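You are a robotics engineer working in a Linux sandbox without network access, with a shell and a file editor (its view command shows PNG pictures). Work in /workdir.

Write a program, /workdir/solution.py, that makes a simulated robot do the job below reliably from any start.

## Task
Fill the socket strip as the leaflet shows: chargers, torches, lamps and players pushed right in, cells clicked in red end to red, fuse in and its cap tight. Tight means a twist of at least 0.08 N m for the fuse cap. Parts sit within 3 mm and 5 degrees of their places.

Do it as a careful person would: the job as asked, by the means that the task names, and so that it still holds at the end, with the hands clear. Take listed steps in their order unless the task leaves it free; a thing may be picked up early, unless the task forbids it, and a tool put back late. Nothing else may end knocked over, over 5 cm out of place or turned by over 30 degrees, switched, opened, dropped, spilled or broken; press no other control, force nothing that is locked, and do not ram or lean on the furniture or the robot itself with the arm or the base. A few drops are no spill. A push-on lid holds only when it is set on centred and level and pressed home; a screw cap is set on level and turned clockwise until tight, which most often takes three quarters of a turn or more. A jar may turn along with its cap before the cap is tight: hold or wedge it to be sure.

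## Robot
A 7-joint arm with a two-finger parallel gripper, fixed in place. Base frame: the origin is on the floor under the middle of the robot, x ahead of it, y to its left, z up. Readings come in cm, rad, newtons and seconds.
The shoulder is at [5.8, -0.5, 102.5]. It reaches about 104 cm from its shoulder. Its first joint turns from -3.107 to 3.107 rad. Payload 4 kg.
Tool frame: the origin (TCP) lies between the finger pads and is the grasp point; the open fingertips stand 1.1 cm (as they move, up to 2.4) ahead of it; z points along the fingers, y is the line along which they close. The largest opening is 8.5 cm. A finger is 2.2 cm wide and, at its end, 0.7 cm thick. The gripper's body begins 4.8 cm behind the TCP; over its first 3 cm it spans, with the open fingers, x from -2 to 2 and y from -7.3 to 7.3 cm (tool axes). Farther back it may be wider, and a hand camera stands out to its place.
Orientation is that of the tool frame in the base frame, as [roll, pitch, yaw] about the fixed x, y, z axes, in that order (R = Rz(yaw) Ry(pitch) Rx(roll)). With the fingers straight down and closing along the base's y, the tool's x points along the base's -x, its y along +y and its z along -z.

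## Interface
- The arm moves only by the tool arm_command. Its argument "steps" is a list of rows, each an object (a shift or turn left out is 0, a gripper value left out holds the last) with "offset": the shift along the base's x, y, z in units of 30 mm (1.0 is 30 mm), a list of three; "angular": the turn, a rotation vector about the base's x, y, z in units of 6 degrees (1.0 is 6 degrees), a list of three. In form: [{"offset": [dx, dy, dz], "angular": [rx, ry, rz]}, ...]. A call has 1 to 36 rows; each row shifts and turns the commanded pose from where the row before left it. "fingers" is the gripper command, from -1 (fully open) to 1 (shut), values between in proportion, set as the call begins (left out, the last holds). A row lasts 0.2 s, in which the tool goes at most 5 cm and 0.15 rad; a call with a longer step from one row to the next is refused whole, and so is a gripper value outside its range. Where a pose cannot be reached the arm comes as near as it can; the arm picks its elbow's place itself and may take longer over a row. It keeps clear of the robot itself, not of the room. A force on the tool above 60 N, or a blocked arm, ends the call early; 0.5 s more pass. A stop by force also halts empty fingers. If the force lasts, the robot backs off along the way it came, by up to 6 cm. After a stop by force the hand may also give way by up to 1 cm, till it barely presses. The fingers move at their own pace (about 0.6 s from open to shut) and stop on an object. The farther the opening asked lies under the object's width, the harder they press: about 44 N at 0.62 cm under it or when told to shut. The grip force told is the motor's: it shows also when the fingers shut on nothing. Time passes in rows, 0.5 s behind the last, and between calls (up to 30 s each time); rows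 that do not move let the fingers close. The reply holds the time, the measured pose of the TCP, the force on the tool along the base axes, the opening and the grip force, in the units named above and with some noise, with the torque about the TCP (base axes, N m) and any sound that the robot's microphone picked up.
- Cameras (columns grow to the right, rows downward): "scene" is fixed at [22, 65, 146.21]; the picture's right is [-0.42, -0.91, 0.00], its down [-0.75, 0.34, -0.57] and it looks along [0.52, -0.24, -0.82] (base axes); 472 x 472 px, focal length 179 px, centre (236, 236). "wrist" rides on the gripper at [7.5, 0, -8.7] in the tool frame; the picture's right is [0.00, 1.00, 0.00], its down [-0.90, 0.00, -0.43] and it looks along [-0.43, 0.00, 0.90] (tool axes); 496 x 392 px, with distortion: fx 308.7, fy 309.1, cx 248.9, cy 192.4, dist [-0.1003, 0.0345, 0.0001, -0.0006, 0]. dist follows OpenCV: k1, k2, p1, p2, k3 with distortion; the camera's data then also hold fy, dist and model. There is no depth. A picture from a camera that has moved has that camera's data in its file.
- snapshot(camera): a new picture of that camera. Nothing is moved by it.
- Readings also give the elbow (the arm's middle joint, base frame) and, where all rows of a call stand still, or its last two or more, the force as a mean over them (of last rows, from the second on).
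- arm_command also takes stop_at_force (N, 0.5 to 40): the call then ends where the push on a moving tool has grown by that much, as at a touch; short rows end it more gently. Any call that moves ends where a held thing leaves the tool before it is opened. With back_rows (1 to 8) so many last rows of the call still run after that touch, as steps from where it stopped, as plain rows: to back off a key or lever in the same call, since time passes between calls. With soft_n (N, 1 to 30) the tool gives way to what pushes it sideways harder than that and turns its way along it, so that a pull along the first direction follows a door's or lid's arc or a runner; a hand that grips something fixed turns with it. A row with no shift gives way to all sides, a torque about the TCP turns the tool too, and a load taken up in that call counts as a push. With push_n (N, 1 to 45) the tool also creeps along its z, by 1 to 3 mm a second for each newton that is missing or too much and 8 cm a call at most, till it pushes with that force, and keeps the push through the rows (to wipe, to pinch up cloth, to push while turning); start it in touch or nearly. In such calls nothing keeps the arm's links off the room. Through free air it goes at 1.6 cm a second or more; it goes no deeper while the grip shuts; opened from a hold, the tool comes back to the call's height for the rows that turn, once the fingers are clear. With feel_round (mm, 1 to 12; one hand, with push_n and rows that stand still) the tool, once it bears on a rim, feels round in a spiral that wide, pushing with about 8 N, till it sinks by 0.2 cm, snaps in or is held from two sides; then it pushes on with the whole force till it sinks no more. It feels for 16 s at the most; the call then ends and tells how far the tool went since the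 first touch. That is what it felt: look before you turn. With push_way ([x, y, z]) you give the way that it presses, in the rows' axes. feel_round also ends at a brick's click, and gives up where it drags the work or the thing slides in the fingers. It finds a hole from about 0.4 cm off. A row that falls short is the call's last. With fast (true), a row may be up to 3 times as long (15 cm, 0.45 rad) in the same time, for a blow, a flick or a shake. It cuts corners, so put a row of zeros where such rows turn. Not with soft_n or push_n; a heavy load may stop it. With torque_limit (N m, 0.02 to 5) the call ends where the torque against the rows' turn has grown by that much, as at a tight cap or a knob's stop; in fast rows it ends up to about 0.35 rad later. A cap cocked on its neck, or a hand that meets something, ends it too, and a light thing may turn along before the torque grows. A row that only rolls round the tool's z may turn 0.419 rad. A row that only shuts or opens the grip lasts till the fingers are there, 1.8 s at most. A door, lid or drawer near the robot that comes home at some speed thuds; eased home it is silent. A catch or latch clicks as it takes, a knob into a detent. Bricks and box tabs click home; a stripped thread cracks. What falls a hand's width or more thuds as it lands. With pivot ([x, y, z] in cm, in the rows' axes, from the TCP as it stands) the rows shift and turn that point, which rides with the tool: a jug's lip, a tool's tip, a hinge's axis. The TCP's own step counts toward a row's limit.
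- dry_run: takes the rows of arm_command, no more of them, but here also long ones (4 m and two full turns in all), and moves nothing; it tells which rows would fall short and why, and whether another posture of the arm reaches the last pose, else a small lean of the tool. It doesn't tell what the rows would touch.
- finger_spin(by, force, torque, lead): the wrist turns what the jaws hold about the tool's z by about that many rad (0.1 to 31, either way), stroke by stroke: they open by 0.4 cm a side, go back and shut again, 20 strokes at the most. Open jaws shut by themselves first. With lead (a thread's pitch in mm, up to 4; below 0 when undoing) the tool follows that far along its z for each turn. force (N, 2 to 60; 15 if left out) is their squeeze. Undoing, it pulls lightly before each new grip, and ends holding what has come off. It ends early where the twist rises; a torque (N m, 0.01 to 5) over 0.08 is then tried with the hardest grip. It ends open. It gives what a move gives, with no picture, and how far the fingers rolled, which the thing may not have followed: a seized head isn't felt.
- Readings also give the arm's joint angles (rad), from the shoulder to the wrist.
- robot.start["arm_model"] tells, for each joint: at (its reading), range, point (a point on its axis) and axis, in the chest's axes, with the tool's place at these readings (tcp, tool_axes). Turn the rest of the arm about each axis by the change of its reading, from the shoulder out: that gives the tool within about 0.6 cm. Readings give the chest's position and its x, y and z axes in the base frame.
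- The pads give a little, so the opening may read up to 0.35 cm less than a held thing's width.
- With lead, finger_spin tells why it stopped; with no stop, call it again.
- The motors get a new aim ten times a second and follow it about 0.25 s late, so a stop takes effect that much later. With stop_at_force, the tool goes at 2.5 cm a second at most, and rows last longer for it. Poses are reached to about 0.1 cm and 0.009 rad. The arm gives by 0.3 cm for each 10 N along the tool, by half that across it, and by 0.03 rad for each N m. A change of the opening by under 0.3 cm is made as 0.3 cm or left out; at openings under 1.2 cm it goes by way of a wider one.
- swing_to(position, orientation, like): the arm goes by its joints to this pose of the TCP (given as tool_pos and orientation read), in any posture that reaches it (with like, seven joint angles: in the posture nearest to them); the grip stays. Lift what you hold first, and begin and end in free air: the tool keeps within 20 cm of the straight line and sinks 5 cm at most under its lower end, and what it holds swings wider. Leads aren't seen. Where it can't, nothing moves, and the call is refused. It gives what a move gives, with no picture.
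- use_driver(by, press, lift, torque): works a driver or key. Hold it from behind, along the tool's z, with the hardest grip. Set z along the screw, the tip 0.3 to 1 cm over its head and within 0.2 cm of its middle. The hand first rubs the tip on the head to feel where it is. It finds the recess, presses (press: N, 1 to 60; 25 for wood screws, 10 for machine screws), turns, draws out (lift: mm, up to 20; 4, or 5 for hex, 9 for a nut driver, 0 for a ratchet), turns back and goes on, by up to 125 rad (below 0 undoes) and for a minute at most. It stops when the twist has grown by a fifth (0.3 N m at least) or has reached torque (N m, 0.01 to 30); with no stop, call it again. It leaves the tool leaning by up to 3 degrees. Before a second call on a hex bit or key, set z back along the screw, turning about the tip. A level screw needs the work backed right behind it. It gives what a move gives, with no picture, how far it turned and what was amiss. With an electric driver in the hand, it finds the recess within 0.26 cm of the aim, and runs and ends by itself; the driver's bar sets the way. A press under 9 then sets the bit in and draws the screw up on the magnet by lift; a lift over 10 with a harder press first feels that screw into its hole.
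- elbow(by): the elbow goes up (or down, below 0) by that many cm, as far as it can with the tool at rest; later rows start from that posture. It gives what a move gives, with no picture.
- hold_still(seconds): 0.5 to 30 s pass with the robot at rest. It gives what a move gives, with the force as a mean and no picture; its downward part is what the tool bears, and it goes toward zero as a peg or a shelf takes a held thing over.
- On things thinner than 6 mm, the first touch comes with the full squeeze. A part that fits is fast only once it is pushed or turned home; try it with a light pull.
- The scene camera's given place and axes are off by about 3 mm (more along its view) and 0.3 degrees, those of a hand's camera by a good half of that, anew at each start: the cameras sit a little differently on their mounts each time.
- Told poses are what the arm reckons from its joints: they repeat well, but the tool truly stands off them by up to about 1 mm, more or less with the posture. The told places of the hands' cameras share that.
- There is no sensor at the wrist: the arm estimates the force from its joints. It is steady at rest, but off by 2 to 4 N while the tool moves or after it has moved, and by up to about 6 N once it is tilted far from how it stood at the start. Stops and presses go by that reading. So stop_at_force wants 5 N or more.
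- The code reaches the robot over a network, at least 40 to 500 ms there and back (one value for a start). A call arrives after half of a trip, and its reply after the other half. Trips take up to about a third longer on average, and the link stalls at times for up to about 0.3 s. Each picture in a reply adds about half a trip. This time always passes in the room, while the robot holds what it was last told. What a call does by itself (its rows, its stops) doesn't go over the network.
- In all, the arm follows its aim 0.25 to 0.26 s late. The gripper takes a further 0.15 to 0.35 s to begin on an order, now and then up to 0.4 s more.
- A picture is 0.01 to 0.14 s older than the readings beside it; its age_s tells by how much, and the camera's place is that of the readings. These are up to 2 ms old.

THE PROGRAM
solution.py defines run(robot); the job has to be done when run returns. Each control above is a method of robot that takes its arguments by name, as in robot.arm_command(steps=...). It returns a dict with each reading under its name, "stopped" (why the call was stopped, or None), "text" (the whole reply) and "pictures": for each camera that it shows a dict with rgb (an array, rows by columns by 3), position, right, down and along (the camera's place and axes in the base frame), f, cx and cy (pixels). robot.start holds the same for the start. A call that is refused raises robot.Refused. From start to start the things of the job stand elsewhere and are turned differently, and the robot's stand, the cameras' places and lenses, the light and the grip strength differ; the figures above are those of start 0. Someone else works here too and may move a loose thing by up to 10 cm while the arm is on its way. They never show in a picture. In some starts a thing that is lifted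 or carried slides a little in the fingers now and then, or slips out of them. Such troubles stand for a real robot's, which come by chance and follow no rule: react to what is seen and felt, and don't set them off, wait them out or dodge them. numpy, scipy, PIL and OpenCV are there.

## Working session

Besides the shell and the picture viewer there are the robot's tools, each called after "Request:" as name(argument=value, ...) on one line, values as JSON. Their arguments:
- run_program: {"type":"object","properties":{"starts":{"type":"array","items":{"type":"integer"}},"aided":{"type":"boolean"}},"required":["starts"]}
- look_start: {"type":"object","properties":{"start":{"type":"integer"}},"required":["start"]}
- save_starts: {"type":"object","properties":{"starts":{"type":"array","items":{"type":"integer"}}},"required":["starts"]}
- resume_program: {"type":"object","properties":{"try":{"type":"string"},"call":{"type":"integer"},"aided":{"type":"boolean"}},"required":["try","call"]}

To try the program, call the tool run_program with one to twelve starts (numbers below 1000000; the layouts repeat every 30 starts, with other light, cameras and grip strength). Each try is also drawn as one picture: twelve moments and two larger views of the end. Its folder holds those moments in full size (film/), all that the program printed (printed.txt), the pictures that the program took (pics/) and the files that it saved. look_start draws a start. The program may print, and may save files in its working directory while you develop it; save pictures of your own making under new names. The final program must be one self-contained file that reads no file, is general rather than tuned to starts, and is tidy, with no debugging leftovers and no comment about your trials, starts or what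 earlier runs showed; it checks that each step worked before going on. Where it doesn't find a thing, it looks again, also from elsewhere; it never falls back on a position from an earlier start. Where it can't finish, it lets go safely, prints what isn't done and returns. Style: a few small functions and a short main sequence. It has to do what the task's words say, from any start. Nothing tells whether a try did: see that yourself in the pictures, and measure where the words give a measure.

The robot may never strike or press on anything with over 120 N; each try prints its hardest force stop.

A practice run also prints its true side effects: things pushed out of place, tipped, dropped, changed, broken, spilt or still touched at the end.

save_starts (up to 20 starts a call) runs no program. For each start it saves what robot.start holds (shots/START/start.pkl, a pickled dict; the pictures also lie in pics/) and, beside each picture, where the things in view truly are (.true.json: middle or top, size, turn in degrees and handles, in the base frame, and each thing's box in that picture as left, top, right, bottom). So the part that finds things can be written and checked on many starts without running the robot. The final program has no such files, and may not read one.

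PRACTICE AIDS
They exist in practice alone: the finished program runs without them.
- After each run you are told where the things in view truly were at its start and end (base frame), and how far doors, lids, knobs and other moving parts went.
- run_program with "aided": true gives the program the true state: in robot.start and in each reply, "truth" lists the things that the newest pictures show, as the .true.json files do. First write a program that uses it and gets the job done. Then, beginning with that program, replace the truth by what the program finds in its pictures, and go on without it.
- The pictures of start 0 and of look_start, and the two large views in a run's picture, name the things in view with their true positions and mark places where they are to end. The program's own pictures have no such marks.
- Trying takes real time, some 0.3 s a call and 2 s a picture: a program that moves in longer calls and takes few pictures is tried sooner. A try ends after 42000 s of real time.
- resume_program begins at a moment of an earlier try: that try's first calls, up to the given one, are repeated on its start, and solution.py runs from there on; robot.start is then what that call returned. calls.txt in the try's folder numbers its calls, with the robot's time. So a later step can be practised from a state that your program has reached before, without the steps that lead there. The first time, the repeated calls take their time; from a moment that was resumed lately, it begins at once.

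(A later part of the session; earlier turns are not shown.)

```bash
cd /workdir && cat src/d_arm.py src/e_plan.py
```

```text
# ---------------------------------------------------------------- the arm

DOWN, OPEN, TOUCH, DEEPER = spun(X, 180), 8.5, 6, 0.06
TAPS = np.array([(0.25, 0), (-0.25, 0), (0, 0)] + sorted(
    [(0.125 * i, 0.2 * j) for i, j in product(range(-6, 7), range(-2, 3)) if (i + j) % 2 == 0 and (j or abs(i) > 2)],
    key=lambda offset: np.hypot(offset[0], 1.7 * offset[1]))[:26])


def heading(tools):
    """The yaw in degrees of a tool that points more or less down."""
    return np.degrees(np.arctan2(tools[..., 1, 0] + tools[..., 0, 1], tools[..., 0, 0] - tools[..., 1, 1]))


class Linkage:
    """The arm's joints, in the base frame."""

    def __init__(self, start):
        model = start["arm_model"]
        chest = pose(start["chest position"], np.array(start["chest axes"]).T)
        points, self.range = apply(chest, [*model["point"], model["tcp"]]), np.array(model["range"])
        self.shoulder = np.append(points[0, :2], points[1, 2])
        chain = [self.shoulder, points[3], points[5], points[7]]
        self.upper, self.lower, self.hand = np.linalg.norm(np.diff(chain, axis=0), axis=1)

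    def to_wrist(self, tools):
        """From the shoulder to the wrist's centre."""
        return tools[..., :3, 3] - self.hand * tools[..., :3, 2] - self.shoulder

    def within_reach(self, tools):
        """The poses, drawn level toward the shoulder as far as they are out of reach."""
        wrist, longest = self.to_wrist(tools), abs(self.upper + self.lower * np.exp(0.22j))
        excess = np.linalg.norm(wrist[..., :2], axis=-1, keepdims=True) - np.sqrt(longest ** 2 - wrist[..., 2:] ** 2)
        return pose(-unit(wrist * [1, 1, 0]) * excess.clip(0)) @ tools

    def roll(self, tools):
        """In degrees: the arm's direction, and how far the hand is turned from it."""
        x, y, _ = np.moveaxis(self.to_wrist(tools), -1, 0)
        direction = np.degrees(np.arctan2(y, x))
        return direction, (heading(tools) - direction + 180) % 360 - 180

    def postures(self, tools):
        """The elbow-up joint angles for tool poses, and how many rad they keep from their limits."""
        x, y, z = np.moveaxis(self.to_wrist(tools), -1, 0)
        span, upper, lower = np.sqrt(x * x + y * y + z * z), self.upper, self.lower
        elbow = np.arccos(np.clip((span ** 2 - upper ** 2 - lower ** 2) / (2 * upper * lower), -1, 1))
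        lift = np.arctan2(np.hypot(x, y), z) - np.arctan2(lower * np.sin(elbow), upper + lower * np.cos(elbow))
        swing = np.arctan2(y, x)
        wrist = (spun(Y, -(lift + elbow) / DEG) @ spun(Z, -swing / DEG) @ tools @ spun(Z, 180))[..., :3, :3]
        sideways, bend = -np.arctan2(wrist[..., 1, 2], wrist[..., 0, 2]), np.arccos(np.clip(wrist[..., 2, 2], -1, 1))
        spin = -np.arctan2(wrist[..., 2, 1], -wrist[..., 2, 0])
        joints = np.stack([swing, lift, 0 * lift, elbow, sideways, bend, spin], axis=-1)
        slack = np.minimum(joints - self.range[:, 0], self.range[:, 1] - joints)
        slack[..., 3] = np.minimum(slack[..., 3], elbow - 0.25)
        return joints, slack.min(-1)


def between(start, goal, step):
    """Evenly spaced poses that lead from one pose to another, the first left out."""
    shift, twist = goal[:3, 3] - start[:3, 3], turn_vector(goal[:3, :3] @ start[:3, :3].T)
    count = int(np.ceil(max(np.linalg.norm(shift) / step, np.linalg.norm(twist) / 0.12, 1)))
    shares = np.arange(1, count + 1)[:, None] / count
    return pose(start[:3, 3] + shares * shift, turn(shares * twist) @ start[:3, :3])


class Setback(Exception):
    """A step did not go as planned."""


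class Arm:
    """Moves the tool. Its poses are in the bench frame."""

    def __init__(self, robot):
        self.robot, self.reply, self.link = robot, robot.start, Linkage(robot.start)
        self.bench, self.commanded, self.heard = np.eye(4), self.told(), ""

    def told(self):
        return pose(self.reply["tool_pos"], Rotation.from_euler("xyz", self.reply["orientation"]).as_matrix())

    @property
    def tool(self):
        return inverse(self.bench) @ self.told()

    @property
    def aim(self):
        return inverse(self.bench) @ self.commanded

    @property
    def width(self):
        return self.reply["width"]

    @property
    def clicked(self):
        return "snap" in self.heard

    @property
    def lost_hold(self):
        return "left the tool" in str(self.reply["stopped"])

    @property
    def out_of_reach(self):
        return any("reach" in key for key in self.reply) or "reach" in str(self.reply["stopped"])

    def within_reach(self, tools):
        return inverse(self.bench) @ self.link.within_reach(self.bench @ tools)

    def call(self, control, goal, **arguments):
        """Runs one of the robot's controls; tells whether the tool got to the goal, a pose in the base frame."""
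        try:
            self.reply = control(**arguments)
        except self.robot.Refused as refusal:
            raise Setback(f"the robot refused a move ({refusal})") from None
        self.heard += str(self.reply.get("heard", ""))
        there = goal is not None and not self.reply["stopped"] and not self.out_of_reach
        self.commanded = goal if there else self.told()
        if self.lost_hold:
            raise Setback("it left the fingers")
        return there

    def follow(self, poses, **options):
        """Leads the tool through the poses; tells whether it got to the last. The robot takes whole 0.1 mm."""
        for part in np.array_split(self.link.within_reach(self.bench @ poses), (len(poses) + 35) // 36):
            path = np.concatenate([self.commanded[None], part])
            twists = turn_vector(path[1:, :3, :3] @ np.swapaxes(path[:-1, :3, :3], 1, 2))
            rows = [{"offset": (shift / 3).tolist(), "angular": (twist / DEG / 6).tolist()}
                    for shift, twist in zip(np.diff(path[:, :3, 3].round(2), axis=0), twists)]
            if not self.call(self.robot.arm_command, part[-1], steps=rows, **options):
                return False
        return True

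    def move(self, goal, step=2.5, **options):
        return self.follow(between(self.aim, goal, step), **options)

    def travel(self, poses):
        """Like follow, through free air. The elbow is raised whenever it has drifted down, sooner toward the wall."""
        for part in np.array_split(poses, (len(poses) + 11) // 12):
            if not self.follow(part):
                return False
            if not -0.75 < self.reply["joint angles"][2] < 0.55:
                self.call(self.robot.elbow, None, by=30)
                self.move(part[-1])
        return True

    def swing(self, goal):
        goal = self.link.within_reach(self.bench @ goal)
        return self.call(self.robot.swing_to, goal, position=goal[:3, 3].tolist(),
                         orientation=Rotation.from_matrix(goal[:3, :3]).as_euler("xyz").tolist(),
                         like=self.link.postures(goal)[0].tolist())

    def grip(self, width):
        self.follow(self.aim[None], fingers=float(np.clip(1 - 2 * width / OPEN, -1, 1)))

    def lower(self, goal, gently):
        """Goes straight to the goal and stops at a touch. Before the slow last stretch it corrects its aim."""
        back = (self.aim - goal)[:3, 3]
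        near = pose(unit(back) * np.clip(np.linalg.norm(back) - 0.7, 0, gently)) @ goal
        if not self.follow(np.concatenate([between(self.aim, near, 0.5), [near]]), stop_at_force=TOUCH):
            return False
        self.commanded = self.told()
        path = np.concatenate([between(self.aim, near, 0.5), between(near, goal, 0.17)])
        return self.follow(path, stop_at_force=TOUCH)

    def tap(self, touch):
        """Lifts, goes over the pose and presses lightly past it; gives the height at which the tool is held up."""
        over = raised(touch, 0.6)
        self.follow(np.array([raised(self.aim, over[2, 3] - self.aim[2, 3])] * 2 + [over] * 2))
        self.move(raised(touch, -0.5), 0.3)
        return self.tool[2, 3]

    def seek(self, goal):
        """From a touch over the goal, taps round about till one spot lets the held part in deeper, and stays there;
        tells whether there was one."""
        across = unit(np.cross(goal[:3, 1], Z))
        touches = pose(TAPS @ [across, np.cross(Z, across)]) @ raised(goal, self.tool[2, 3] - goal[2, 3])
        heights = []
        for touch in touches:
            heights.append(self.tap(touch))
            rim, deepest = np.sort(heights)[-2:].mean() - DEEPER, touches[np.argmin(heights)]
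            if len(heights) > 2 and min(heights) < rim and (heights[-1] < rim or self.tap(deepest) < rim):
                return True
        return self.tap(deepest) < rim

    def feel_round(self):
        """Lets the robot feel, with a light push, for the hole or the neck that the held part fits; ends at a touch."""
        self.call(self.robot.arm_command, None, steps=[{}] * 3, push_n=8, feel_round=4, push_way=[0, 0, -1])
        self.move(raised(self.aim, -2.5), 0.2, stop_at_force=TOUCH)

    def press(self, force, lowest=0):
        """Pushes straight down, ever harder up to the force, down to the lowest height, or till a click, and tells
        whether one came. The arm bends under the push, so it eases off toward where it began."""
        start = self.tool
        for _ in range(16):
            push = self.reply["ft_force"][2]
            if self.clicked or push > force or self.tool[2, 3] < lowest:
                break
            if not self.move(raised(self.aim, -0.5 if push < force - 10 else -0.25), 0.17):
                break
        self.move(pose([*start[:2, 3], self.tool[2, 3]], self.aim[:3, :3]), 0.5)
        return self.clicked


# ---------------------------------------------------------------- planning

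GAP, ASKEW, EXTRA_MOVE, STROKE = 0.35, 8, 7, 6
FURNITURE = pile(pile(np.zeros(MAP_SIZE, np.float32), STANDS, np.eye(4)), STRIP, np.eye(4))
NEIGHBOURS = np.float32(1.9 * (MAP_X > NEIGHBOURS_X))
HAND = np.float32(np.vstack([WRIST.surface(2.0)] + [fingers(width).surface(1.3) for width in (0.6, 4.5, OPEN)]))
HAND_HULL = HAND[ConvexHull(HAND).vertices]
VIEW_TURNS = np.array([spun(Z, yaw) @ spun(X, roll) @ spun(Y, pitch) @ DOWN for yaw, roll, pitch
                       in product(range(0, 360, 15), range(-40, 41, 10), range(-40, 41, 10))])
SHUT, SHOVES = -2 * GAP, VIEW_TURNS.reshape(24, -1, 4, 4)[::3].reshape(-1, 4, 4) @ pose(-Z * finger_reach(0))
SHOVES[:, 2, 3] += abs(SHOVES[:, 2, :2]) @ [1.1, 0.7] - 0.15


@lru_cache(maxsize=None)
def hand_points(width):
    """Points on the fingers as they close on a part of this width, and on the rest of the hand."""
    shut, apart = fingers(width), fingers(width + 2 * GAP)
    ends, base = np.vstack([shut.surface(0.6), apart.surface(0.45)]), finger_reach(width) - 3.6
    rest = apart.surface(1.0)
    return np.float32(ends[ends[:, 2] > base]), np.float32(np.vstack([rest[rest[:, 2] < base], WRIST.surface(1.6)]))


def room(tools, points, *maps):
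    """For each height map and each pose of the tool: how far the points that it carries stay over the map."""
    rows = [np.zeros((len(maps), 0))]
    for first in range(0, len(tools), 200):
        carried = apply(np.float32(tools[first:first + 200]), points)
        cells = np.ravel_multi_index(map_cells(carried), MAP_SIZE)
        rows.append([(carried[..., 2] - heights.take(cells)).min(1) for heights in maps])
    return np.hstack(rows)


def way_out(tool):
    """The direction nearest to straight up in which the fingers can leave a part."""
    return unit(Z - tool[:3, 1] * tool[2, 1])


def hover(tool, way, points, heights):
    """The first pose from the tool's along the way at which the points are well clear."""
    poses = pose(np.outer(np.arange(2, 22, 0.5), way)) @ tool
    return poses[np.argmax(room(poses, points, padded(heights, 1.3))[0] > 0)]


def wall_room(tools):
    return tools[:, 0, 3] + (tools[:, 0, :3] @ HAND_HULL.T).min(1) - WALL_X


def posture_costs(arm, tools):
    """Infinite out of reach, at the wall, or where the wrist would flip; rising near those limits."""
    (joints, slack), (_, roll) = arm.link.postures(arm.bench @ tools), arm.link.roll(arm.bench @ tools)
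    sideways, bend, spin = joints[:, 4:].T
    costs = 8 * (0.25 - slack).clip(0) + (spin / 1.8) ** 2 + 0.5 * sideways ** 2 + 10 * (0.45 - bend).clip(0)
    wrist_free = (abs(sideways) < 2) & (bend > 0.22) & (abs(spin) < 2.8) & (abs(spin - roll * DEG) < 3)
    return np.where((slack > 0.02) & wrist_free & (wall_room(tools) > 0), costs, np.inf)


class Cramped(Setback):
    """The hand has no room to take a part."""


class Planner:
    """Weighs the ways of taking a part and putting it down among the obstacles; a bold one makes do with less room."""

    def __init__(self, arm, kind, heights, bold=False):
        self.arm, self.kind, self.heights, self.leniency = arm, kind, heights, 7 * bold
        self.maps = [padded(heights, margin) for margin in ((0, 0.2, 0.3, 1.3) if bold else (0.08, 0.25, 0.5, 1.3))]

    def costs(self, tools, widths, lean):
        """The cost of each pose of the hand round a part; infinite if it leans too far, is out of reach or collides."""
        leans = np.degrees(np.arccos(-tools[:, 2, 2].clip(-1, 1)))
        slants = np.degrees(np.arcsin(abs(tools[:, 2, 1]).clip(0, 1)))
        allowed = (leans < lean + self.leniency) & (slants < 33 + self.leniency)
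        costs = np.where(allowed, 5 * (leans / lean) ** 2 + (slants / 15) ** 2, np.inf)
        i = np.flatnonzero(costs < np.inf)
        costs[i] += np.maximum(posture_costs(self.arm, tools[i]), posture_costs(self.arm, raised(tools[i], 7)))
        for width in np.unique(widths):
            tips, rest = hand_points(width)
            for points, maps, penalties in (tips, self.maps[:3], (np.inf, 3, 1)), (rest, self.maps[2:], (np.inf, 1.5)):
                i = np.flatnonzero((costs < np.inf) & (widths == width))
                costs[i] += np.where(room(tools[i], points, *maps).T < 0, penalties, 0).sum(1)
        return costs

    def holds(self, at, grasps, widths, final):
        """The tool's poses and their costs, by twin and by grasp, for the part at a pose."""
        tools = raised(at, final * self.kind.drop) @ self.kind.twins[:, None] @ grasps
        widths = np.tile(self.kind.passage(at, widths), len(tools))
        costs = self.costs(tools.reshape(-1, 4, 4), widths, self.kind.lean if final else 63).reshape(tools.shape[:2])
        if final and self.kind is KINDS["cap"]:
            costs = np.max([np.roll(costs, step, 0) for step in range(STROKE + 1)], 0)
        return tools, costs

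    def free_seats(self):
        loose = padded(np.float32(self.heights > FURNITURE), 0.6) - 0.6
        points = np.float32(self.kind.shape.surface(0.7))
        return [seat for seat in self.kind.seats if not loose[map_cells(apply(seat, points))].any()]

    def table_places(self, rests):
        """Poses on the bare table, at the spots that are farthest from everything else."""
        bare = (self.heights == 0) & (MAP_Y > TABLE_FRONT + 0.5) & (MAP_X > WALL_X + 2)
        space = cv2.distanceTransform(np.uint8(bare), cv2.DIST_L2, 5) * MAP_STEP
        left, places, shape = space * (MAP_Y < 10), [], self.kind.shape
        for _ in range(10):
            x, y = MAP_X.flat[left.argmax()], MAP_Y.flat[left.argmax()]
            left[np.hypot(MAP_X - x, MAP_Y - y) < 5] = 0
            for yaw, rest in product(range(0, 360, 45), rests):
                at = pose([x, y, 0]) @ spun(Z, yaw) @ pose(-apply(rest, shape.middle) * [1, 1, 0]) @ rest
                if space[map_cells(apply(at, shape.surface(0.7)))].min() > 1.0:
                    places.append(at)
        return places

    def way_stations(self, at, in_hand, width):
        """Where to put a held part down for a new grasp: in a seat, on the table, and at last just as it is held."""
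        as_held = raised(at, -apply(at, self.kind.shape.corners)[:, 2].min())
        for places in (self.free_seats(), self.table_places(self.kind.lying), self.table_places([as_held])):
            costs = [self.holds(place, inverse(in_hand)[None], [width], False)[1].min() for place in places]
            if min(costs, default=np.inf) < np.inf:
                yield places[np.argmin(costs)]

    def takings(self, at):
        """For each grasp: the tool's pose, the part's pose in the hand, and the cost. In a cramped place the hand may
        come a little askew; the fingers then straighten the part as they close."""
        grasps, widths, _ = self.kind.grasps
        stances = nudged(at, self.kind.shape.middle, np.outer([0, -ASKEW, ASKEW], [0, 0, 0, 0, 0, DEG]))
        tools, costs = map(np.concatenate, zip(*(self.holds(stance, grasps, widths, False) for stance in stances)))
        costs[len(self.kind.twins):] += 5
        best, each = costs.argmin(0), np.arange(len(grasps))
        return tools[best, each], inverse(tools[best, each]) @ stances[best // len(self.kind.twins)], costs[best, each]

    def first_move(self, at, goal, whim):
        """The grasp (the tool's pose, the part's pose in the hand, its width) and where to put the part: at its goal
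        or, if no one grasp serves for that, at a place on the way."""
        (grasps, widths, own), (tools, in_hands, taking) = self.kind.grasps, self.takings(at)
        own = own + whim(len(own))
        onward, places = self.holds(goal, grasps, widths, True)[1].min(0), np.tile(goal, (len(own), 1, 1))
        taking = taking + own
        for layer, stages in enumerate((self.free_seats, lambda: self.table_places(self.kind.lying))):
            if (taking + onward).min() < taking.min() + EXTRA_MOVE * (layer + 1.5) or taking.min() == np.inf:
                break
            stages = [(stage, self.holds(stage, grasps, widths, False)[1].min(0)) for stage in stages()]
            for _ in range(layer + 1):
                for stage, costs, rest in [(stage, costs, (costs + own + onward).min()) for stage, costs in stages]:
                    total = costs + rest + EXTRA_MOVE + whim(1)
                    places[total < onward], onward = stage, np.minimum(total, onward)
        best = (taking + onward).argmin()
        if taking[best] + onward[best] == np.inf:
            raise Cramped("there is no way to take it")
        return (tools[best], in_hands[best], widths[best]), places[best]

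    def can_take(self, at):
        return self.takings(at)[2].min() < np.inf

    def fingertips(self, point):
        """The best pose in which the shut fingers touch the point from above."""
        tools = pose(point) @ SHOVES
        costs = self.costs(tools, np.full(len(tools), SHUT), 25)
        if costs.min() == np.inf:
            raise Cramped("there is no way to press on it")
        return tools[costs.argmin()]

    def shove(self, at, whim):
        """The first and last pose of the shut fingers as they slide the part, best to where it can be taken."""
        shape, options = self.kind.shape, []
        body, middle = np.float32(apply(at, shape.surface(0.3))), apply(at, shape.middle)
        beside = Planner(self.arm, self.kind, pile(self.heights.copy(), shape, at), bold=True)
        alone, ground = Planner(self.arm, self.kind, self.heights, bold=True), cv2.erode(self.heights, np.ones((5, 5)))
        for way in spun(Z, np.arange(0, 360, 45))[:, :3, 0]:
            gaps = np.array(list(product((1.3, 2.2), np.arange(-0.9, 1, 0.3))))
            tips = middle + ((body - middle) @ way).min() * way + gaps @ [-way, np.cross(Z, way)]
            starts = (pose(tips)[:, None] @ SHOVES).reshape(-1, 4, 4)
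            costs = beside.costs(starts, np.full(len(starts), SHUT), 50) + np.repeat(abs(gaps).sum(1) * 2, len(SHOVES))
            for length in range(2, 36, 2):
                starts, costs, slide = starts[costs < np.inf], costs[costs < np.inf], pose(way * length)
                blocked = room(slide[None], body, ground)[0, 0] < -0.2
                if not len(starts) or blocked or middle[1] + way[1] * length < TABLE_FRONT + 2:
                    break
                costs = np.maximum(costs, alone.costs(slide @ starts, np.full(len(starts), SHUT), 50))
                start, free = starts[costs.argmin()], costs.min() < np.inf and self.can_take(slide @ at)
                cost = costs.min() + length / 3 + 25 * (not free) + whim(1)[0]
                options.append((cost, start, pose(way * (length + 1)) @ start))
                if free:
                    break
        cost, *stroke = min(options, key=lambda option: option[0], default=[np.inf])
        if cost == np.inf:
            raise Setback("there is no way to get at it")
        return stroke


def vantage(arm, points, distance, wanted, heights, screens, other):
    """The tool's pose from which the camera sees the points best: about as far off and as turned as wanted, and not
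    along the same line as the other view."""
    target, shares = points.mean(0), np.array([1, 1.2, 1.45])
    tools = pose(target) @ VIEW_TURNS @ pose(-apply(CAMERA, np.outer(shares * distance, Z)))[:, None]
    costs = ((swing_angle(tools, wanted) / 25) ** 2 + 6 * (shares[:, None] - 1)).ravel()
    tools = tools.reshape(-1, 4, 4)
    eyes = (tools @ CAMERA)[:, :3, 3]
    costs += posture_costs(arm, tools)
    if other is not None:
        costs += ((35 - angle(eyes - target, other.pose[:3, 3] - target)).clip(0) / 8) ** 2
    i = np.argsort(costs)[:500]
    hidden = 1 - in_sight(points, eyes[i, None], screens).mean(1)
    costs = np.where(room(tools[i], HAND, padded(heights, 1.8))[0] > 0, costs[i] + 12 * hidden, np.inf)
    if costs.min() == np.inf:
        raise Setback("there is no place to look from")
    return tools[i[costs.argmin()]]


def glide(arm, goal):
    """Poses from the tool's to the goal, both included. The hand turns the way that its wrist allows, and it leans
    less on the way if the wrist would else come straight."""
    ends = np.array([arm.aim, goal])
    yaws = heading(ends)
    leans = turn_vector((ends @ inverse(spun(Z, yaws) @ DOWN))[:, :3, :3])
    yaws[1] = yaws[0] + np.diff(arm.link.roll(arm.bench @ ends)).sum()
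    twist = np.ptp(yaws) * DEG + np.linalg.norm(leans[1] - leans[0])
    count = int(max(np.linalg.norm((goal - arm.aim)[:3, 3]) / 2, twist / 0.11)) + 2
    for righting in (0, 0.5, 1):
        tilts = np.linspace(*leans, count) * (1 - righting * np.sin(np.linspace(0, np.pi, count)))[:, None]
        path = pose(np.linspace(*ends[:, :3, 3], count), turn(tilts)) @ spun(Z, np.linspace(*yaws, count)) @ DOWN
        sideways, bend = arm.link.postures(arm.bench @ path)[0][:, 4:6].T
        if abs(sideways).max() < 2.2 and bend.min() > min(0.4, *bend[[0, -1]] - 0.05):
            break
    return path


def ridge(needs):
    """The lowest profile over the needs and their neighbours that rises once and falls once."""
    needs = maximum_filter1d(needs.clip(0), 3)
    return np.minimum(np.maximum.accumulate(needs), np.maximum.accumulate(needs[::-1])[::-1])


def route(arm, goal, points, heights):
    """Poses that lead the tool to the goal: off the wall, within reach, and no higher than clears everything."""
    path, clear = glide(arm, goal), padded(heights, 1.25)
    for _ in range(3):
        path[:, 0, 3] += ridge(-wall_room(path))
        path = arm.within_reach(path)
        path[:, 2, 3] += ridge(-room(path, points, clear)[0])
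    legs = [between(a, b, 2.6) for a, b in zip([arm.aim, *path], [*path, goal]) if not np.allclose(a, b)]
    return np.concatenate([*legs, [goal]])
```

```bash
cd /workdir && sed -n 1,260p src/f_work.py
```

```text
# ---------------------------------------------------------------- the work

STILL_THERE, GLIMPSED, FOUND = 0.3, 0.4, 0.5  # how well pictures have to agree
NEARLY_IN, TALLEST, FIRM, TIGHT, PATIENCE = 1.4, 9, 30, 0.28, 14
BEFORE_LAMP = {"green": "red torch", "orange": "pink player"}  # a tall lamp would be in the way of its neighbour


class Part:
    """A part of the job. Its goals are pairs of a pose and the part that has to be in first, if any. Its home is where
    it was first seen, its place the goal that it has been put into; it is fast there once it has been heard to
    click, screwed tight or, if it is the fuse, felt to be in."""

    def __init__(self, name, kind, goals):
        self.name, self.kind, self.goals = name, KINDS[kind], goals
        self.pose, self.home, self.place, self.false_leads = None, None, None, []
        self.fast, self.done, self.moves, self.setbacks = False, False, 0, 0

    @property
    def middle(self):
        return apply(self.pose, self.kind.shape.middle)

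    def distance(self, point):
        return np.inf if self.pose is None else np.linalg.norm(self.middle - point)

    def search_area(self):
        """The height map but for the false leads and, if the part is as blue as they are, the neighbour's things."""
        leads = [np.hypot(MAP_X - x, MAP_Y - y) > 2 for x, y, _ in self.false_leads]
        return np.all([(MAP_X < NEIGHBOURS_X - 1) | (self.kind.colour != "blue"), *leads], axis=0)

    def blocks(self, points):
        """Whether the part lies at or over any of the points, or nearly."""
        heights = padded(pile(np.zeros(MAP_SIZE, np.float32), self.kind.shape, self.pose), 0.8)
        return (points[:, 2] < heights[map_cells(points)]).any()

    def toppled(self):
        return self.pose is None or angle(self.pose[:3, 2], Z) > 12


class Workcell:
    """The arm, its camera and the parts on the bench."""

    def __init__(self, robot, parts):
        self.robot, self.arm, self.parts, self.rng = robot, Arm(robot), parts, np.random.default_rng(0)
        self.camera_shift = pose((self.arm.told() @ CAMERA)[:3, 3] - robot.start["pictures"]["wrist"]["position"])
        self.mount, self.white, self.unknown_height, self.leaflet_y = np.eye(4), None, TALLEST, LEAFLET_Y
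        self.held = self.in_hand = self.held_width = self.sag = None

    # ---- moving and looking

    def ground(self, *without):
        heights = FURNITURE.copy()
        for part in self.parts:
            if part.pose is not None and part is not self.held and part not in without:
                pile(heights, part.kind.shape, part.pose)
        return heights

    def obstacles(self, *without):
        sheet = 2 * (MAP_Y - self.leaflet_y)
        return np.max([self.ground(*without), NEIGHBOURS, sheet], axis=0).clip(self.unknown_height)

    def carried_points(self):
        """Points on the hand and on the held part; a part that has touched down early may hang that much lower."""
        if not self.held:
            return HAND
        part = apply(self.in_hand, self.held.kind.shape.surface(0.7))
        return np.float32(np.vstack([*hand_points(self.held_width), part, part + self.sag]))

    def steer(self, goal):
        """Leads the hand through free air; tells whether its joints let it get there."""
        there = self.arm.travel(route(self.arm, goal, self.carried_points(), self.obstacles()))
        if self.arm.reply["stopped"] and not self.arm.out_of_reach:
            raise Setback(f"the arm was stopped on its way ({self.arm.reply['stopped']})")
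        return there

    def travel(self, goal):
        """Takes the hand to the goal; if need be the arm changes its posture high over the bench."""
        if not self.steer(goal):
            first, second = (pose([np.clip(p[0, 3], -12, 12), -5, 30], p[:3, :3]) for p in (self.arm.aim, goal))
            self.steer(first)
            if not (self.arm.swing(second) and self.steer(goal)):
                raise Setback("the arm cannot get there")

    def look(self):
        view = View(self.robot.snapshot(camera="wrist")["pictures"]["wrist"])
        view.told = self.camera_shift @ view.told
        view.pose, view.tool = (inverse(self.arm.bench) @ view.told @ end for end in (self.mount, inverse(CAMERA)))
        hand = [apply(view.tool, points) for _, points in (*fingers(round(self.arm.width, 1)).solids, *PALM.solids)]
        view = view.without(hand, 9 if self.white is None else 4)
        view.balance(strip_white(view) if self.white is None else self.white)
        return view

    def look_at(self, points, distance, wanted, other=None, without=()):
        self.travel(vantage(self.arm, points, distance, wanted, self.obstacles(), self.ground(*without), other))
        return self.look()

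    # ---- finding things

    def find_bench(self):
        """Looks down from high up where the scene camera suggests, and then to both sides, till the strip is found."""
        guess, _ = likely_bench(View(self.robot.start["pictures"]["scene"]), self.rng)
        bearing = np.degrees(np.arctan2(-guess[0, 3], guess[1, 3]))
        for aside in (0, -30, 30, -60, 60, -90, 90):
            self.arm.bench = spun(Z, bearing + aside) @ pose([0, 60, TABLE_HEIGHT])
            with suppress(Setback):
                for height in (46, 38):
                    self.arm.swing(pose([0, -3, height]) @ spun(X, 180) @ inverse(CAMERA))
                    view = self.look()
                    view.pose = view.told
                    self.arm.bench, likeness = likely_bench(view, self.rng)
                    if likeness < 0.3:
                        raise Setback("the strip is not in view")
                return self.calibrate([self.look()])
        raise Setback("the socket strip was not found")

    def calibrate(self, views):
        """Looks at the strip from several sides, to learn where it is and how the camera sits on the hand."""
        for x, yaw, pitch in ((-14, 90, 25), (-10, 170, -10), (8, 90, -10), (4, 10, -10)):
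            views.append(self.look_at(np.array([[x, STRIP_Y, STRIP_TOP]]), 24, spun(Z, yaw) @ spun(Y, -pitch) @ DOWN))
        bench, mount, fit = calibrated(views, self.arm.bench, np.eye(4))
        if fit < 0.4:
            raise Setback("the strip does not look as it should")
        self.arm.bench, self.mount, self.white = bench, mount, np.median([strip_white(view) for view in views], axis=0)

    def survey(self):
        """Looks along the bench for the parts that are not in yet; if one is missing, also behind the strip."""
        self.unknown_height, views = TALLEST, []
        wanted = [part for part in self.parts if part.place is None or part.pose is None]
        for y, enough in ((-8, FOUND), (13, GLIMPSED)):
            views += [self.look_at(np.array([[x, y, 0]]), 37, spun(Z, 90) @ spun(Y, -pitch) @ DOWN)
                      for x, pitch in zip(np.linspace(-30, 33, 8), (30, 10) * 4)]
            self.leaflet_y = leaflet_foot(views[8:]) if y > STRIP_Y else self.leaflet_y
            for part in sorted(wanted, key=lambda part: (part.pose is None, -part.kind.shape.radius)):
                self.find(part, views, enough)
            wanted = [part for part in wanted if part.pose is None or part.false_leads]
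            if not wanted:
                break
        self.unknown_height = 0

    def find(self, part, views, enough):
        """Sets the part's pose from the views, if they agree with it well enough; gives how well they do."""
        ground, middle = self.ground(part), part.kind.shape.middle
        others = [other for other in self.parts if other is not part and other.pose is not None]
        alike = [apply(other.pose, points) for other in others for colour, points in other.kind.shape.solids
                 if other.kind is part.kind or other.fast and colour == part.kind.colour]
        views = [view.without(alike, 1) for view in views]
        seats = [(TRUST_SEATED, at) for at in part.kind.seats
                 if ground[map_cells(apply(at, middle))] < apply(at, middle)[2]]
        seats += [] if part.place is None else [(TRUST_PLACED, seating(part.kind, part.place, views, ground))]
        spots = coloured_spots(part.kind, views, ground, part.search_area() & (MAP_Y < self.leaflet_y + 0.5))
        score, at = locate(part.kind, spots, seats, part.pose, part.search_area(), views, ground, self.rng)
        part.pose = part.kind.levelled(at) if score > enough else None
        part.home = part.pose if part.home is None else part.home
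        return score

    def in_view(self, part):
        """Whether a new picture shows the part where it is thought to be."""
        return agreement(part.kind.shape, part.pose[None], [self.look()], 0.2, self.ground(part))[0] > STILL_THERE

    def examine(self, part):
        """Takes two close looks at the part and gives them; if it is not where it was, searches the bench for it.
        A loose part that shows only faintly is believed once it has shown so from several sides."""
        for attempt in range(5):
            if part.pose is None or self.unknown_height:
                self.survey()
            if part.pose is None:
                part.false_leads = []
                continue
            points, before, views = apply(part.pose, part.kind.shape.skin[0][::8]), part.middle, []
            yaw = self.rng.uniform(20, 160) if attempt or part.setbacks else np.clip(heading(self.arm.aim), 30, 150)
            for roll in (20, -20):
                wanted = spun(Z, yaw) @ DOWN @ spun(X, roll)
                views.append(self.look_at(points, 19, wanted, views[0] if views else None, [part]))
            score = self.find(part, views, GLIMPSED if part.place is None else FOUND)
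            if part.distance(before) < 2 and score > FOUND - 0.04 * attempt:
                part.false_leads = [] if score > FOUND else part.false_leads + [before]
                return views
            part.false_leads += [before] * (part.pose is None)
        part.moves += PATIENCE // 3
        raise Setback("it was not found")

    # ---- handling things

    def pick(self, part, tool, in_hand, width):
        self.travel(hover(tool, way_out(tool), HAND, self.obstacles()))
        if not self.in_view(part):
            raise Setback("it has been moved")
        self.arm.grip(part.kind.passage(part.pose, width) + 2 * GAP)
        if not (self.arm.lower(tool, 1.0) or self.arm.lower(tool, 1.0) or self.short_of(tool) < 0.25):
            raise Setback("the fingers met something on their way down")
        self.arm.grip(0)
        if not -0.5 < self.arm.width - width < 0.3:
            raise Setback(f"the fingers closed to {self.arm.width} cm, not {width} cm")
        off = (inverse(tool) @ self.arm.tool)[:3, 3] * [1, 0, 1]
        self.held, self.in_hand, self.held_width, self.sag = part, pose(-off) @ in_hand, width, 0
        self.lift()
        if self.see_hold() > 1.1:
            raise Setback("it has slid too far to be carried")

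    def lift(self):
        self.check_hold()
        self.arm.move(hover(self.arm.aim, Z, self.carried_points(), self.obstacles()), 0.8)
        self.check_hold()

    def check_hold(self):
        if self.held and (self.arm.width < max(self.held_width - 0.9, 0.2) or self.arm.lost_hold):
            self.held.pose, self.held = None, None
        if not self.held:
            raise Setback("it slipped out of the fingers")

    def let_go(self, play):
        """Opens the fingers by so much, draws them off, and opens them wide."""
        width = self.arm.width
        if self.held:
            self.held.pose = self.arm.tool @ self.in_hand
            width = self.held.kind.passage(self.held.pose, width)
        self.arm.grip(width + play)
        self.held = None
        self.arm.move(hover(self.arm.aim, way_out(self.arm.aim), HAND, self.obstacles()), 1.0)
        self.arm.grip(OPEN)

    def see_hold(self):
        """Looks how far the part has slid down between the fingers; only a clear picture is believed."""
        view, slides = self.look(), np.arange(-0.2, max(2.1, self.held.kind.shape.radius), 0.1)
        poses = pose(-np.outer(slides, way_out(view.tool))) @ view.tool @ self.in_hand
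        scores = agreement(self.held.kind.shape, poses, [view], 0.1)
        if scores.max() < 1.25 * scores[slides < 0.25].max():
            return 0
        self.in_hand = inverse(view.tool) @ poses[scores.argmax()]
        return slides[scores.argmax()]

    def carry(self, place, final):
        """Brings the held part over the place; gives the tool's pose with the part there."""
        planner = Planner(self.arm, self.held.kind, self.obstacles(), bold=True)
        for _ in range(3):
            tools, costs = planner.holds(place, inverse(self.in_hand)[None], [self.held_width], final)
            if costs.min() == np.inf:
                raise Setback("it cannot be put there as it is held")
            tool = tools[(costs + swing_angle(tools, self.arm.aim) / 120).argmin(), 0]
            self.travel(hover(tool, Z, self.carried_points(), planner.heights))
            self.check_hold()
            if not self.see_hold():
                return tool
        raise Setback("it keeps sliding in the fingers")

    def short_of(self, tool):
        return self.arm.tool[2, 3] - tool[2, 3]

    def put(self, place, final):
        """Lowers the held part into its place; at its goal it is clicked in or screwed on."""
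        kind, tool = self.held.kind, self.carry(place, final)
        self.arm.heard = ""
        self.arm.lower(tool, 2.8)
        self.check_hold()
        self.sag = -tool[2, :3] * self.short_of(tool)
        if final and kind is KINDS["cap"]:
            self.screw_on(tool)
        elif final and kind.push:
            self.click_in(tool, kind)
```

```bash
cd /workdir && sed -n 260,520p src/f_work.py
```

```text
            self.click_in(tool, kind)
        elif final or kind.is_seat(place):
            self.ease_in(tool, kind)
        self.check_hold()
        if final:
            self.held.place, self.held.fast = place, self.arm.clicked or kind is KINDS["cap"]
        self.let_go(0.45 if final and kind.push else 0.9)

    def click_in(self, tool, kind):
        """Pushes the part in. A plug that is in its hole but takes more than the pads can hold is left standing.
        Only the mouth of a USB port is too shallow to be sure of feeling it."""
        if self.short_of(tool) > kind.entry and not self.arm.clicked:
            found = self.arm.seek(tool)
            self.check_hold()
            if not (found or self.arm.clicked or kind.colour not in CHARGER_ORDER):
                raise Setback("its pins did not find their holes")
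        if self.arm.press(FIRM):
            return
        if self.short_of(tool) > kind.entry or kind.push <= FIRM:
            raise Setback("it did not click in")
        self.arm.press(kind.push, tool[2, 3] - 0.1)

    def ease_in(self, tool, kind):
        """Gets a part that fits loosely so far into its hole that it drops the rest of the way."""
        if self.short_of(tool) > kind.entry and kind is KINDS["fuse"]:
            self.arm.feel_round()
        elif self.short_of(tool) > kind.entry and self.arm.seek(tool):
            self.arm.press(12)
        if self.short_of(tool) > kind.entry:
            raise Setback("it did not go down into its place")

    def screw_on(self, tool):
        """Sets the cap on its thread and turns it clockwise, stroke by stroke, till three strokes running end at the
        torque. The open hand comes back from beyond a stroke's start, so that the wrist's friction is not taken for
        a twist."""
        self.arm.feel_round()
        if self.short_of(tool) > self.held.kind.entry:
            raise Setback("it did not go onto its thread")
        start, turned, stops = pose(self.arm.tool[:3, 3] - 0.05 * Z, tool[:3, :3]), 0.0, 0
        axis = pose(apply(start @ self.in_hand, np.zeros(3)))

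        def stroke(first, last):
            steps = np.linspace(first, last, int(abs(last - first) / 5) + 2)[1:]
            return pose(np.outer(turned + steps, -Z * PITCH / 360)) @ axis @ spun(Z, -steps) @ inverse(axis) @ start

        self.arm.move(start, 0.2)
        while turned < 6 * 360:
            self.arm.follow(stroke(0, 15 * STROKE), torque_limit=TIGHT + 0.04 * stops)
            stops, gone = (stops + 1) * ("torque" in str(self.arm.reply["stopped"])), swing_angle(self.arm.tool, start)
            if stops > 2 and turned < 180:
                self.arm.follow(stroke(gone, -min(turned, 45)))
                raise Setback("it jammed on its thread")
            if stops > 2 and gone < 25:
                return
            turned += gone
            self.arm.grip(self.held_width + 2 * GAP)
            self.arm.follow(np.concatenate([stroke(gone, -8), stroke(-8, 0)]))
            self.arm.grip(0)
            self.check_hold()
        raise Setback("it does not get tight")

    def press_home(self, part):
        """Feels for the part with the shut fingers. Presses it in if it is loose or stands high, and draws its top to
        where it belongs if it stands askew."""
        top, high = np.append(part.middle[:2], self.ground()[map_cells(part.middle)]), (part.pose - part.place)[2, 3]
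        tool = Planner(self.arm, part.kind, self.obstacles(part), bold=True).fingertips(top)
        self.travel(hover(tool, Z, HAND, self.obstacles()))
        self.arm.grip(0)
        self.arm.heard = ""
        if self.arm.lower(raised(tool, -1.0 - high), 2.2 + high):
            part.fast = False
        elif not part.fast or high > 0.3:
            part.fast |= self.arm.press(max(part.kind.push, TOUCH) + 4)
            part.fast |= part.kind is KINDS["fuse"] and abs(self.short_of(tool) + high) < 0.6
        if part.kind.play:
            self.arm.move(raised(self.arm.aim, -0.7), 0.2)
            self.arm.move(pose((apply(part.place @ inverse(part.pose), top) - top) * [1, 1, 0]) @ self.arm.aim, 0.2)
        self.arm.move(hover(self.arm.aim, Z, HAND, self.obstacles()), 0.5)
        self.arm.grip(OPEN)

    def confirm(self, part):
        """Checks from close by that the part sits in its place now that the hand is off it, and helps it if need be."""
        for _ in range(3):
            part.pose = part.place
            views = self.examine(part)
            if part.distance(apply(part.place, part.kind.shape.middle)) > NEARLY_IN:
                part.fast = False
                break
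            part.pose = seating(part.kind, part.place, views, self.ground(part))
            if part.fast and part.pose is part.place:
                break
            with suppress(Cramped):
                self.press_home(part)
        if not part.fast:
            part.place = None
            raise Setback("it does not sit in its place")
        part.pose, part.done = part.place, True

    # ---- the steps

    def goals(self, part):
        """The goals that are ready for the part; first those on the side that matches its side of the tray."""
        ready = [None] + [other.name for other in self.parts if other.done]
        taken = [other.place for other in self.parts if other is not part]
        free = [at for at, host in part.goals if host in ready and not any(place is at for place in taken)]
        side = 0 if part.home is None else part.home[1, 3] - SHELF_Y
        return sorted(free, key=lambda at: side * (STRIP_Y - at[1, 3]))

    def whim(self, part):
        """Draws extra costs for the planner, larger with each setback, so that a retry may differ."""
        return lambda count: 2 * part.setbacks * self.rng.random(count)

    def take(self, part, goal):
        """Picks the part up so that it can go to the goal or to a place on the way; gives that place."""
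        grasp, place = Planner(self.arm, part.kind, self.obstacles(part)).first_move(part.pose, goal, self.whim(part))
        self.pick(part, *grasp)
        return place

    def put_any(self, places, final):
        """Tries the places in turn; tells whether the held part is in one of them."""
        part = self.held
        for place in places:
            try:
                self.put(place, final)
                return True
            except Setback as setback:
                print(f"{part.name}: {setback}")
                self.lift()
        return False

    def put_aside(self, keep_clear=0):
        planner = Planner(self.arm, self.held.kind, np.maximum(self.obstacles(), keep_clear), bold=True)
        if not self.put_any(planner.way_stations(self.arm.tool @ self.in_hand, self.in_hand, self.held_width), False):
            raise Setback("there is no room to put it down")

    def shove(self, part):
        """Slides the part along with the shut fingers."""
        start, end = Planner(self.arm, part.kind, self.obstacles(part)).shove(part.pose, self.whim(part))
        self.travel(hover(start, Z, HAND, self.obstacles()))
        self.arm.grip(0)
        if self.arm.lower(start, 1.0) or self.short_of(start) < 0.25:
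            self.arm.move(end, 0.5, stop_at_force=2 * TOUCH)
            back = pose(unit((start - end)[:3, 3]))
            part.pose = back @ pose((self.arm.tool - start)[:3, 3]) @ part.pose
            self.arm.move(back @ self.arm.aim, 0.5)
        self.arm.move(hover(self.arm.aim, Z, HAND, self.obstacles()), 1.0)
        self.arm.grip(OPEN)

    def loose_near(self, spot, part):
        """The loose parts round the spot, other than this one; the nearest first."""
        loose = [other for other in self.parts if other.place is None and other is not part]
        return sorted((other for other in loose if other.distance(spot) < 10), key=lambda other: other.distance(spot))

    def clear_away(self, part, spot):
        """Puts the part down well away from the spot or, if it cannot be taken, slides it along."""
        self.examine(part)
        try:
            self.take(part, part.pose)
        except Cramped:
            return self.shove(part)
        self.put_aside(np.float32(np.hypot(MAP_X - spot[0], MAP_Y - spot[1]) < 8) * TALLEST)

    def make_room(self, part):
        """For a part that the hand cannot get at: moves its nearest neighbour away or, if that is no help, the part."""
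        near = self.loose_near(part.middle, part)
        part.setbacks += 1
        if near and Planner(self.arm, part.kind, self.obstacles(part, *near)).can_take(part.pose):
            return self.clear_away(near[0], part.middle)
        self.shove(part)

    def advance(self, part):
        """Takes the part to its goal or, if no one grasp serves for that, to a place on the way."""
        if part.place is not None:
            return self.confirm(part)
        self.examine(part)
        goals = self.goals(part)
        for other in self.loose_near(goals[0][:3, 3], part):
            if other.blocks(apply(goals[0], part.kind.shape.surface(0.7))):
                return self.clear_away(other, goals[0][:3, 3])
        try:
            place = self.take(part, goals[0])
        except Cramped:
            return self.make_room(part)
        final = np.allclose(place, goals[0])
        if not self.put_any(goals[:1] * 2 + goals[::-1] if final else [place] * 2, final):
            part.setbacks += 1
            self.put_aside()
        elif final:
            self.confirm(part)

    def recover(self):
        """Sets down whatever is still in the hand and draws the hand off. The bench has to be surveyed anew."""
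        with suppress(Setback):
            self.check_hold()
            self.arm.move(raised(self.arm.aim, -self.arm.aim[2, 3]), 0.5, stop_at_force=TOUCH)
        with suppress(Setback):
            self.let_go(0.9)
        self.unknown_height = TALLEST

    def fit(self, step):
        """Works through the parts of a step, those that stand upright first, and starts a part over after a setback."""
        while left := [part for part in step if not part.done and part.moves < PATIENCE and self.goals(part)]:
            part = min(left, key=lambda part: part.setbacks + part.toppled())
            part.moves += 1
            try:
                self.advance(part)
            except Setback as setback:
                print(f"{part.name}: {setback}")
                part.setbacks += 1
                self.recover()

    def go_over(self):
        """Checks the parts that can rock once more, as the work beside them may have nudged them."""
        parts = [part for part in self.parts if part.done and part.kind.play]
        for part in parts:
            part.done, part.moves = False, 0
        self.fit(parts)


def leaflet():
    """The parts, step by step."""
    sockets = {colour: pose([x + 0.07 * (colour in PORTS), STRIP_Y, STRIP_TOP])
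               for colour, x in zip(CHARGER_ORDER, SOCKET_X)}
    ports = {colour: [(sockets[host] @ pose([x, 0, CHARGER_TOP]), BEFORE_LAMP.get(colour, f"{host} charger"))]
             for host in PORTS for colour, x in zip(PORTS[host], PORT_X)}
    bays = [(sockets[host] @ pose([-0.1, y, BAY_FLOOR + 0.72]) @ ON_X, f"{host} charger")
            for host in ("teal", "purple") for y in BAY_Y]
    gadgets = (("blue player", "red torch", "green lamp"), ("pink player", "orange lamp", "yellow torch"))
    return [[Part("fuse", "fuse", [(pose([HOLDER_X, STRIP_Y, 3.15]), None)])],
            [Part("fuse cap", "cap", [(pose([HOLDER_X, STRIP_Y, 4.0]), "fuse")])],
            [Part(f"{colour} charger", colour, [(sockets[colour], None)]) for colour in CHARGER_ORDER],
            [Part(f"cell {number}", "cell", bays) for number in (1, 2, 3, 4)],
            *([Part(name, name.split()[0], ports[name.split()[0]]) for name in names] for names in gadgets)]


def run(robot):
    steps = leaflet()
    cell = Workcell(robot, [part for step in steps for part in step])
    try:
        cell.find_bench()
        for step in steps:
            cell.fit(step)
        cell.go_over()
        cell.travel(pose([0, 0, 32]) @ spun(Z, 90) @ spun(Y, -25) @ DOWN)
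    except Setback as setback:
        print(f"Stopped: {setback}")
    missing = [part.name for part in cell.parts if not part.done]
    print(f"Not done: {', '.join(missing)}." if missing else "All parts are in.")
```

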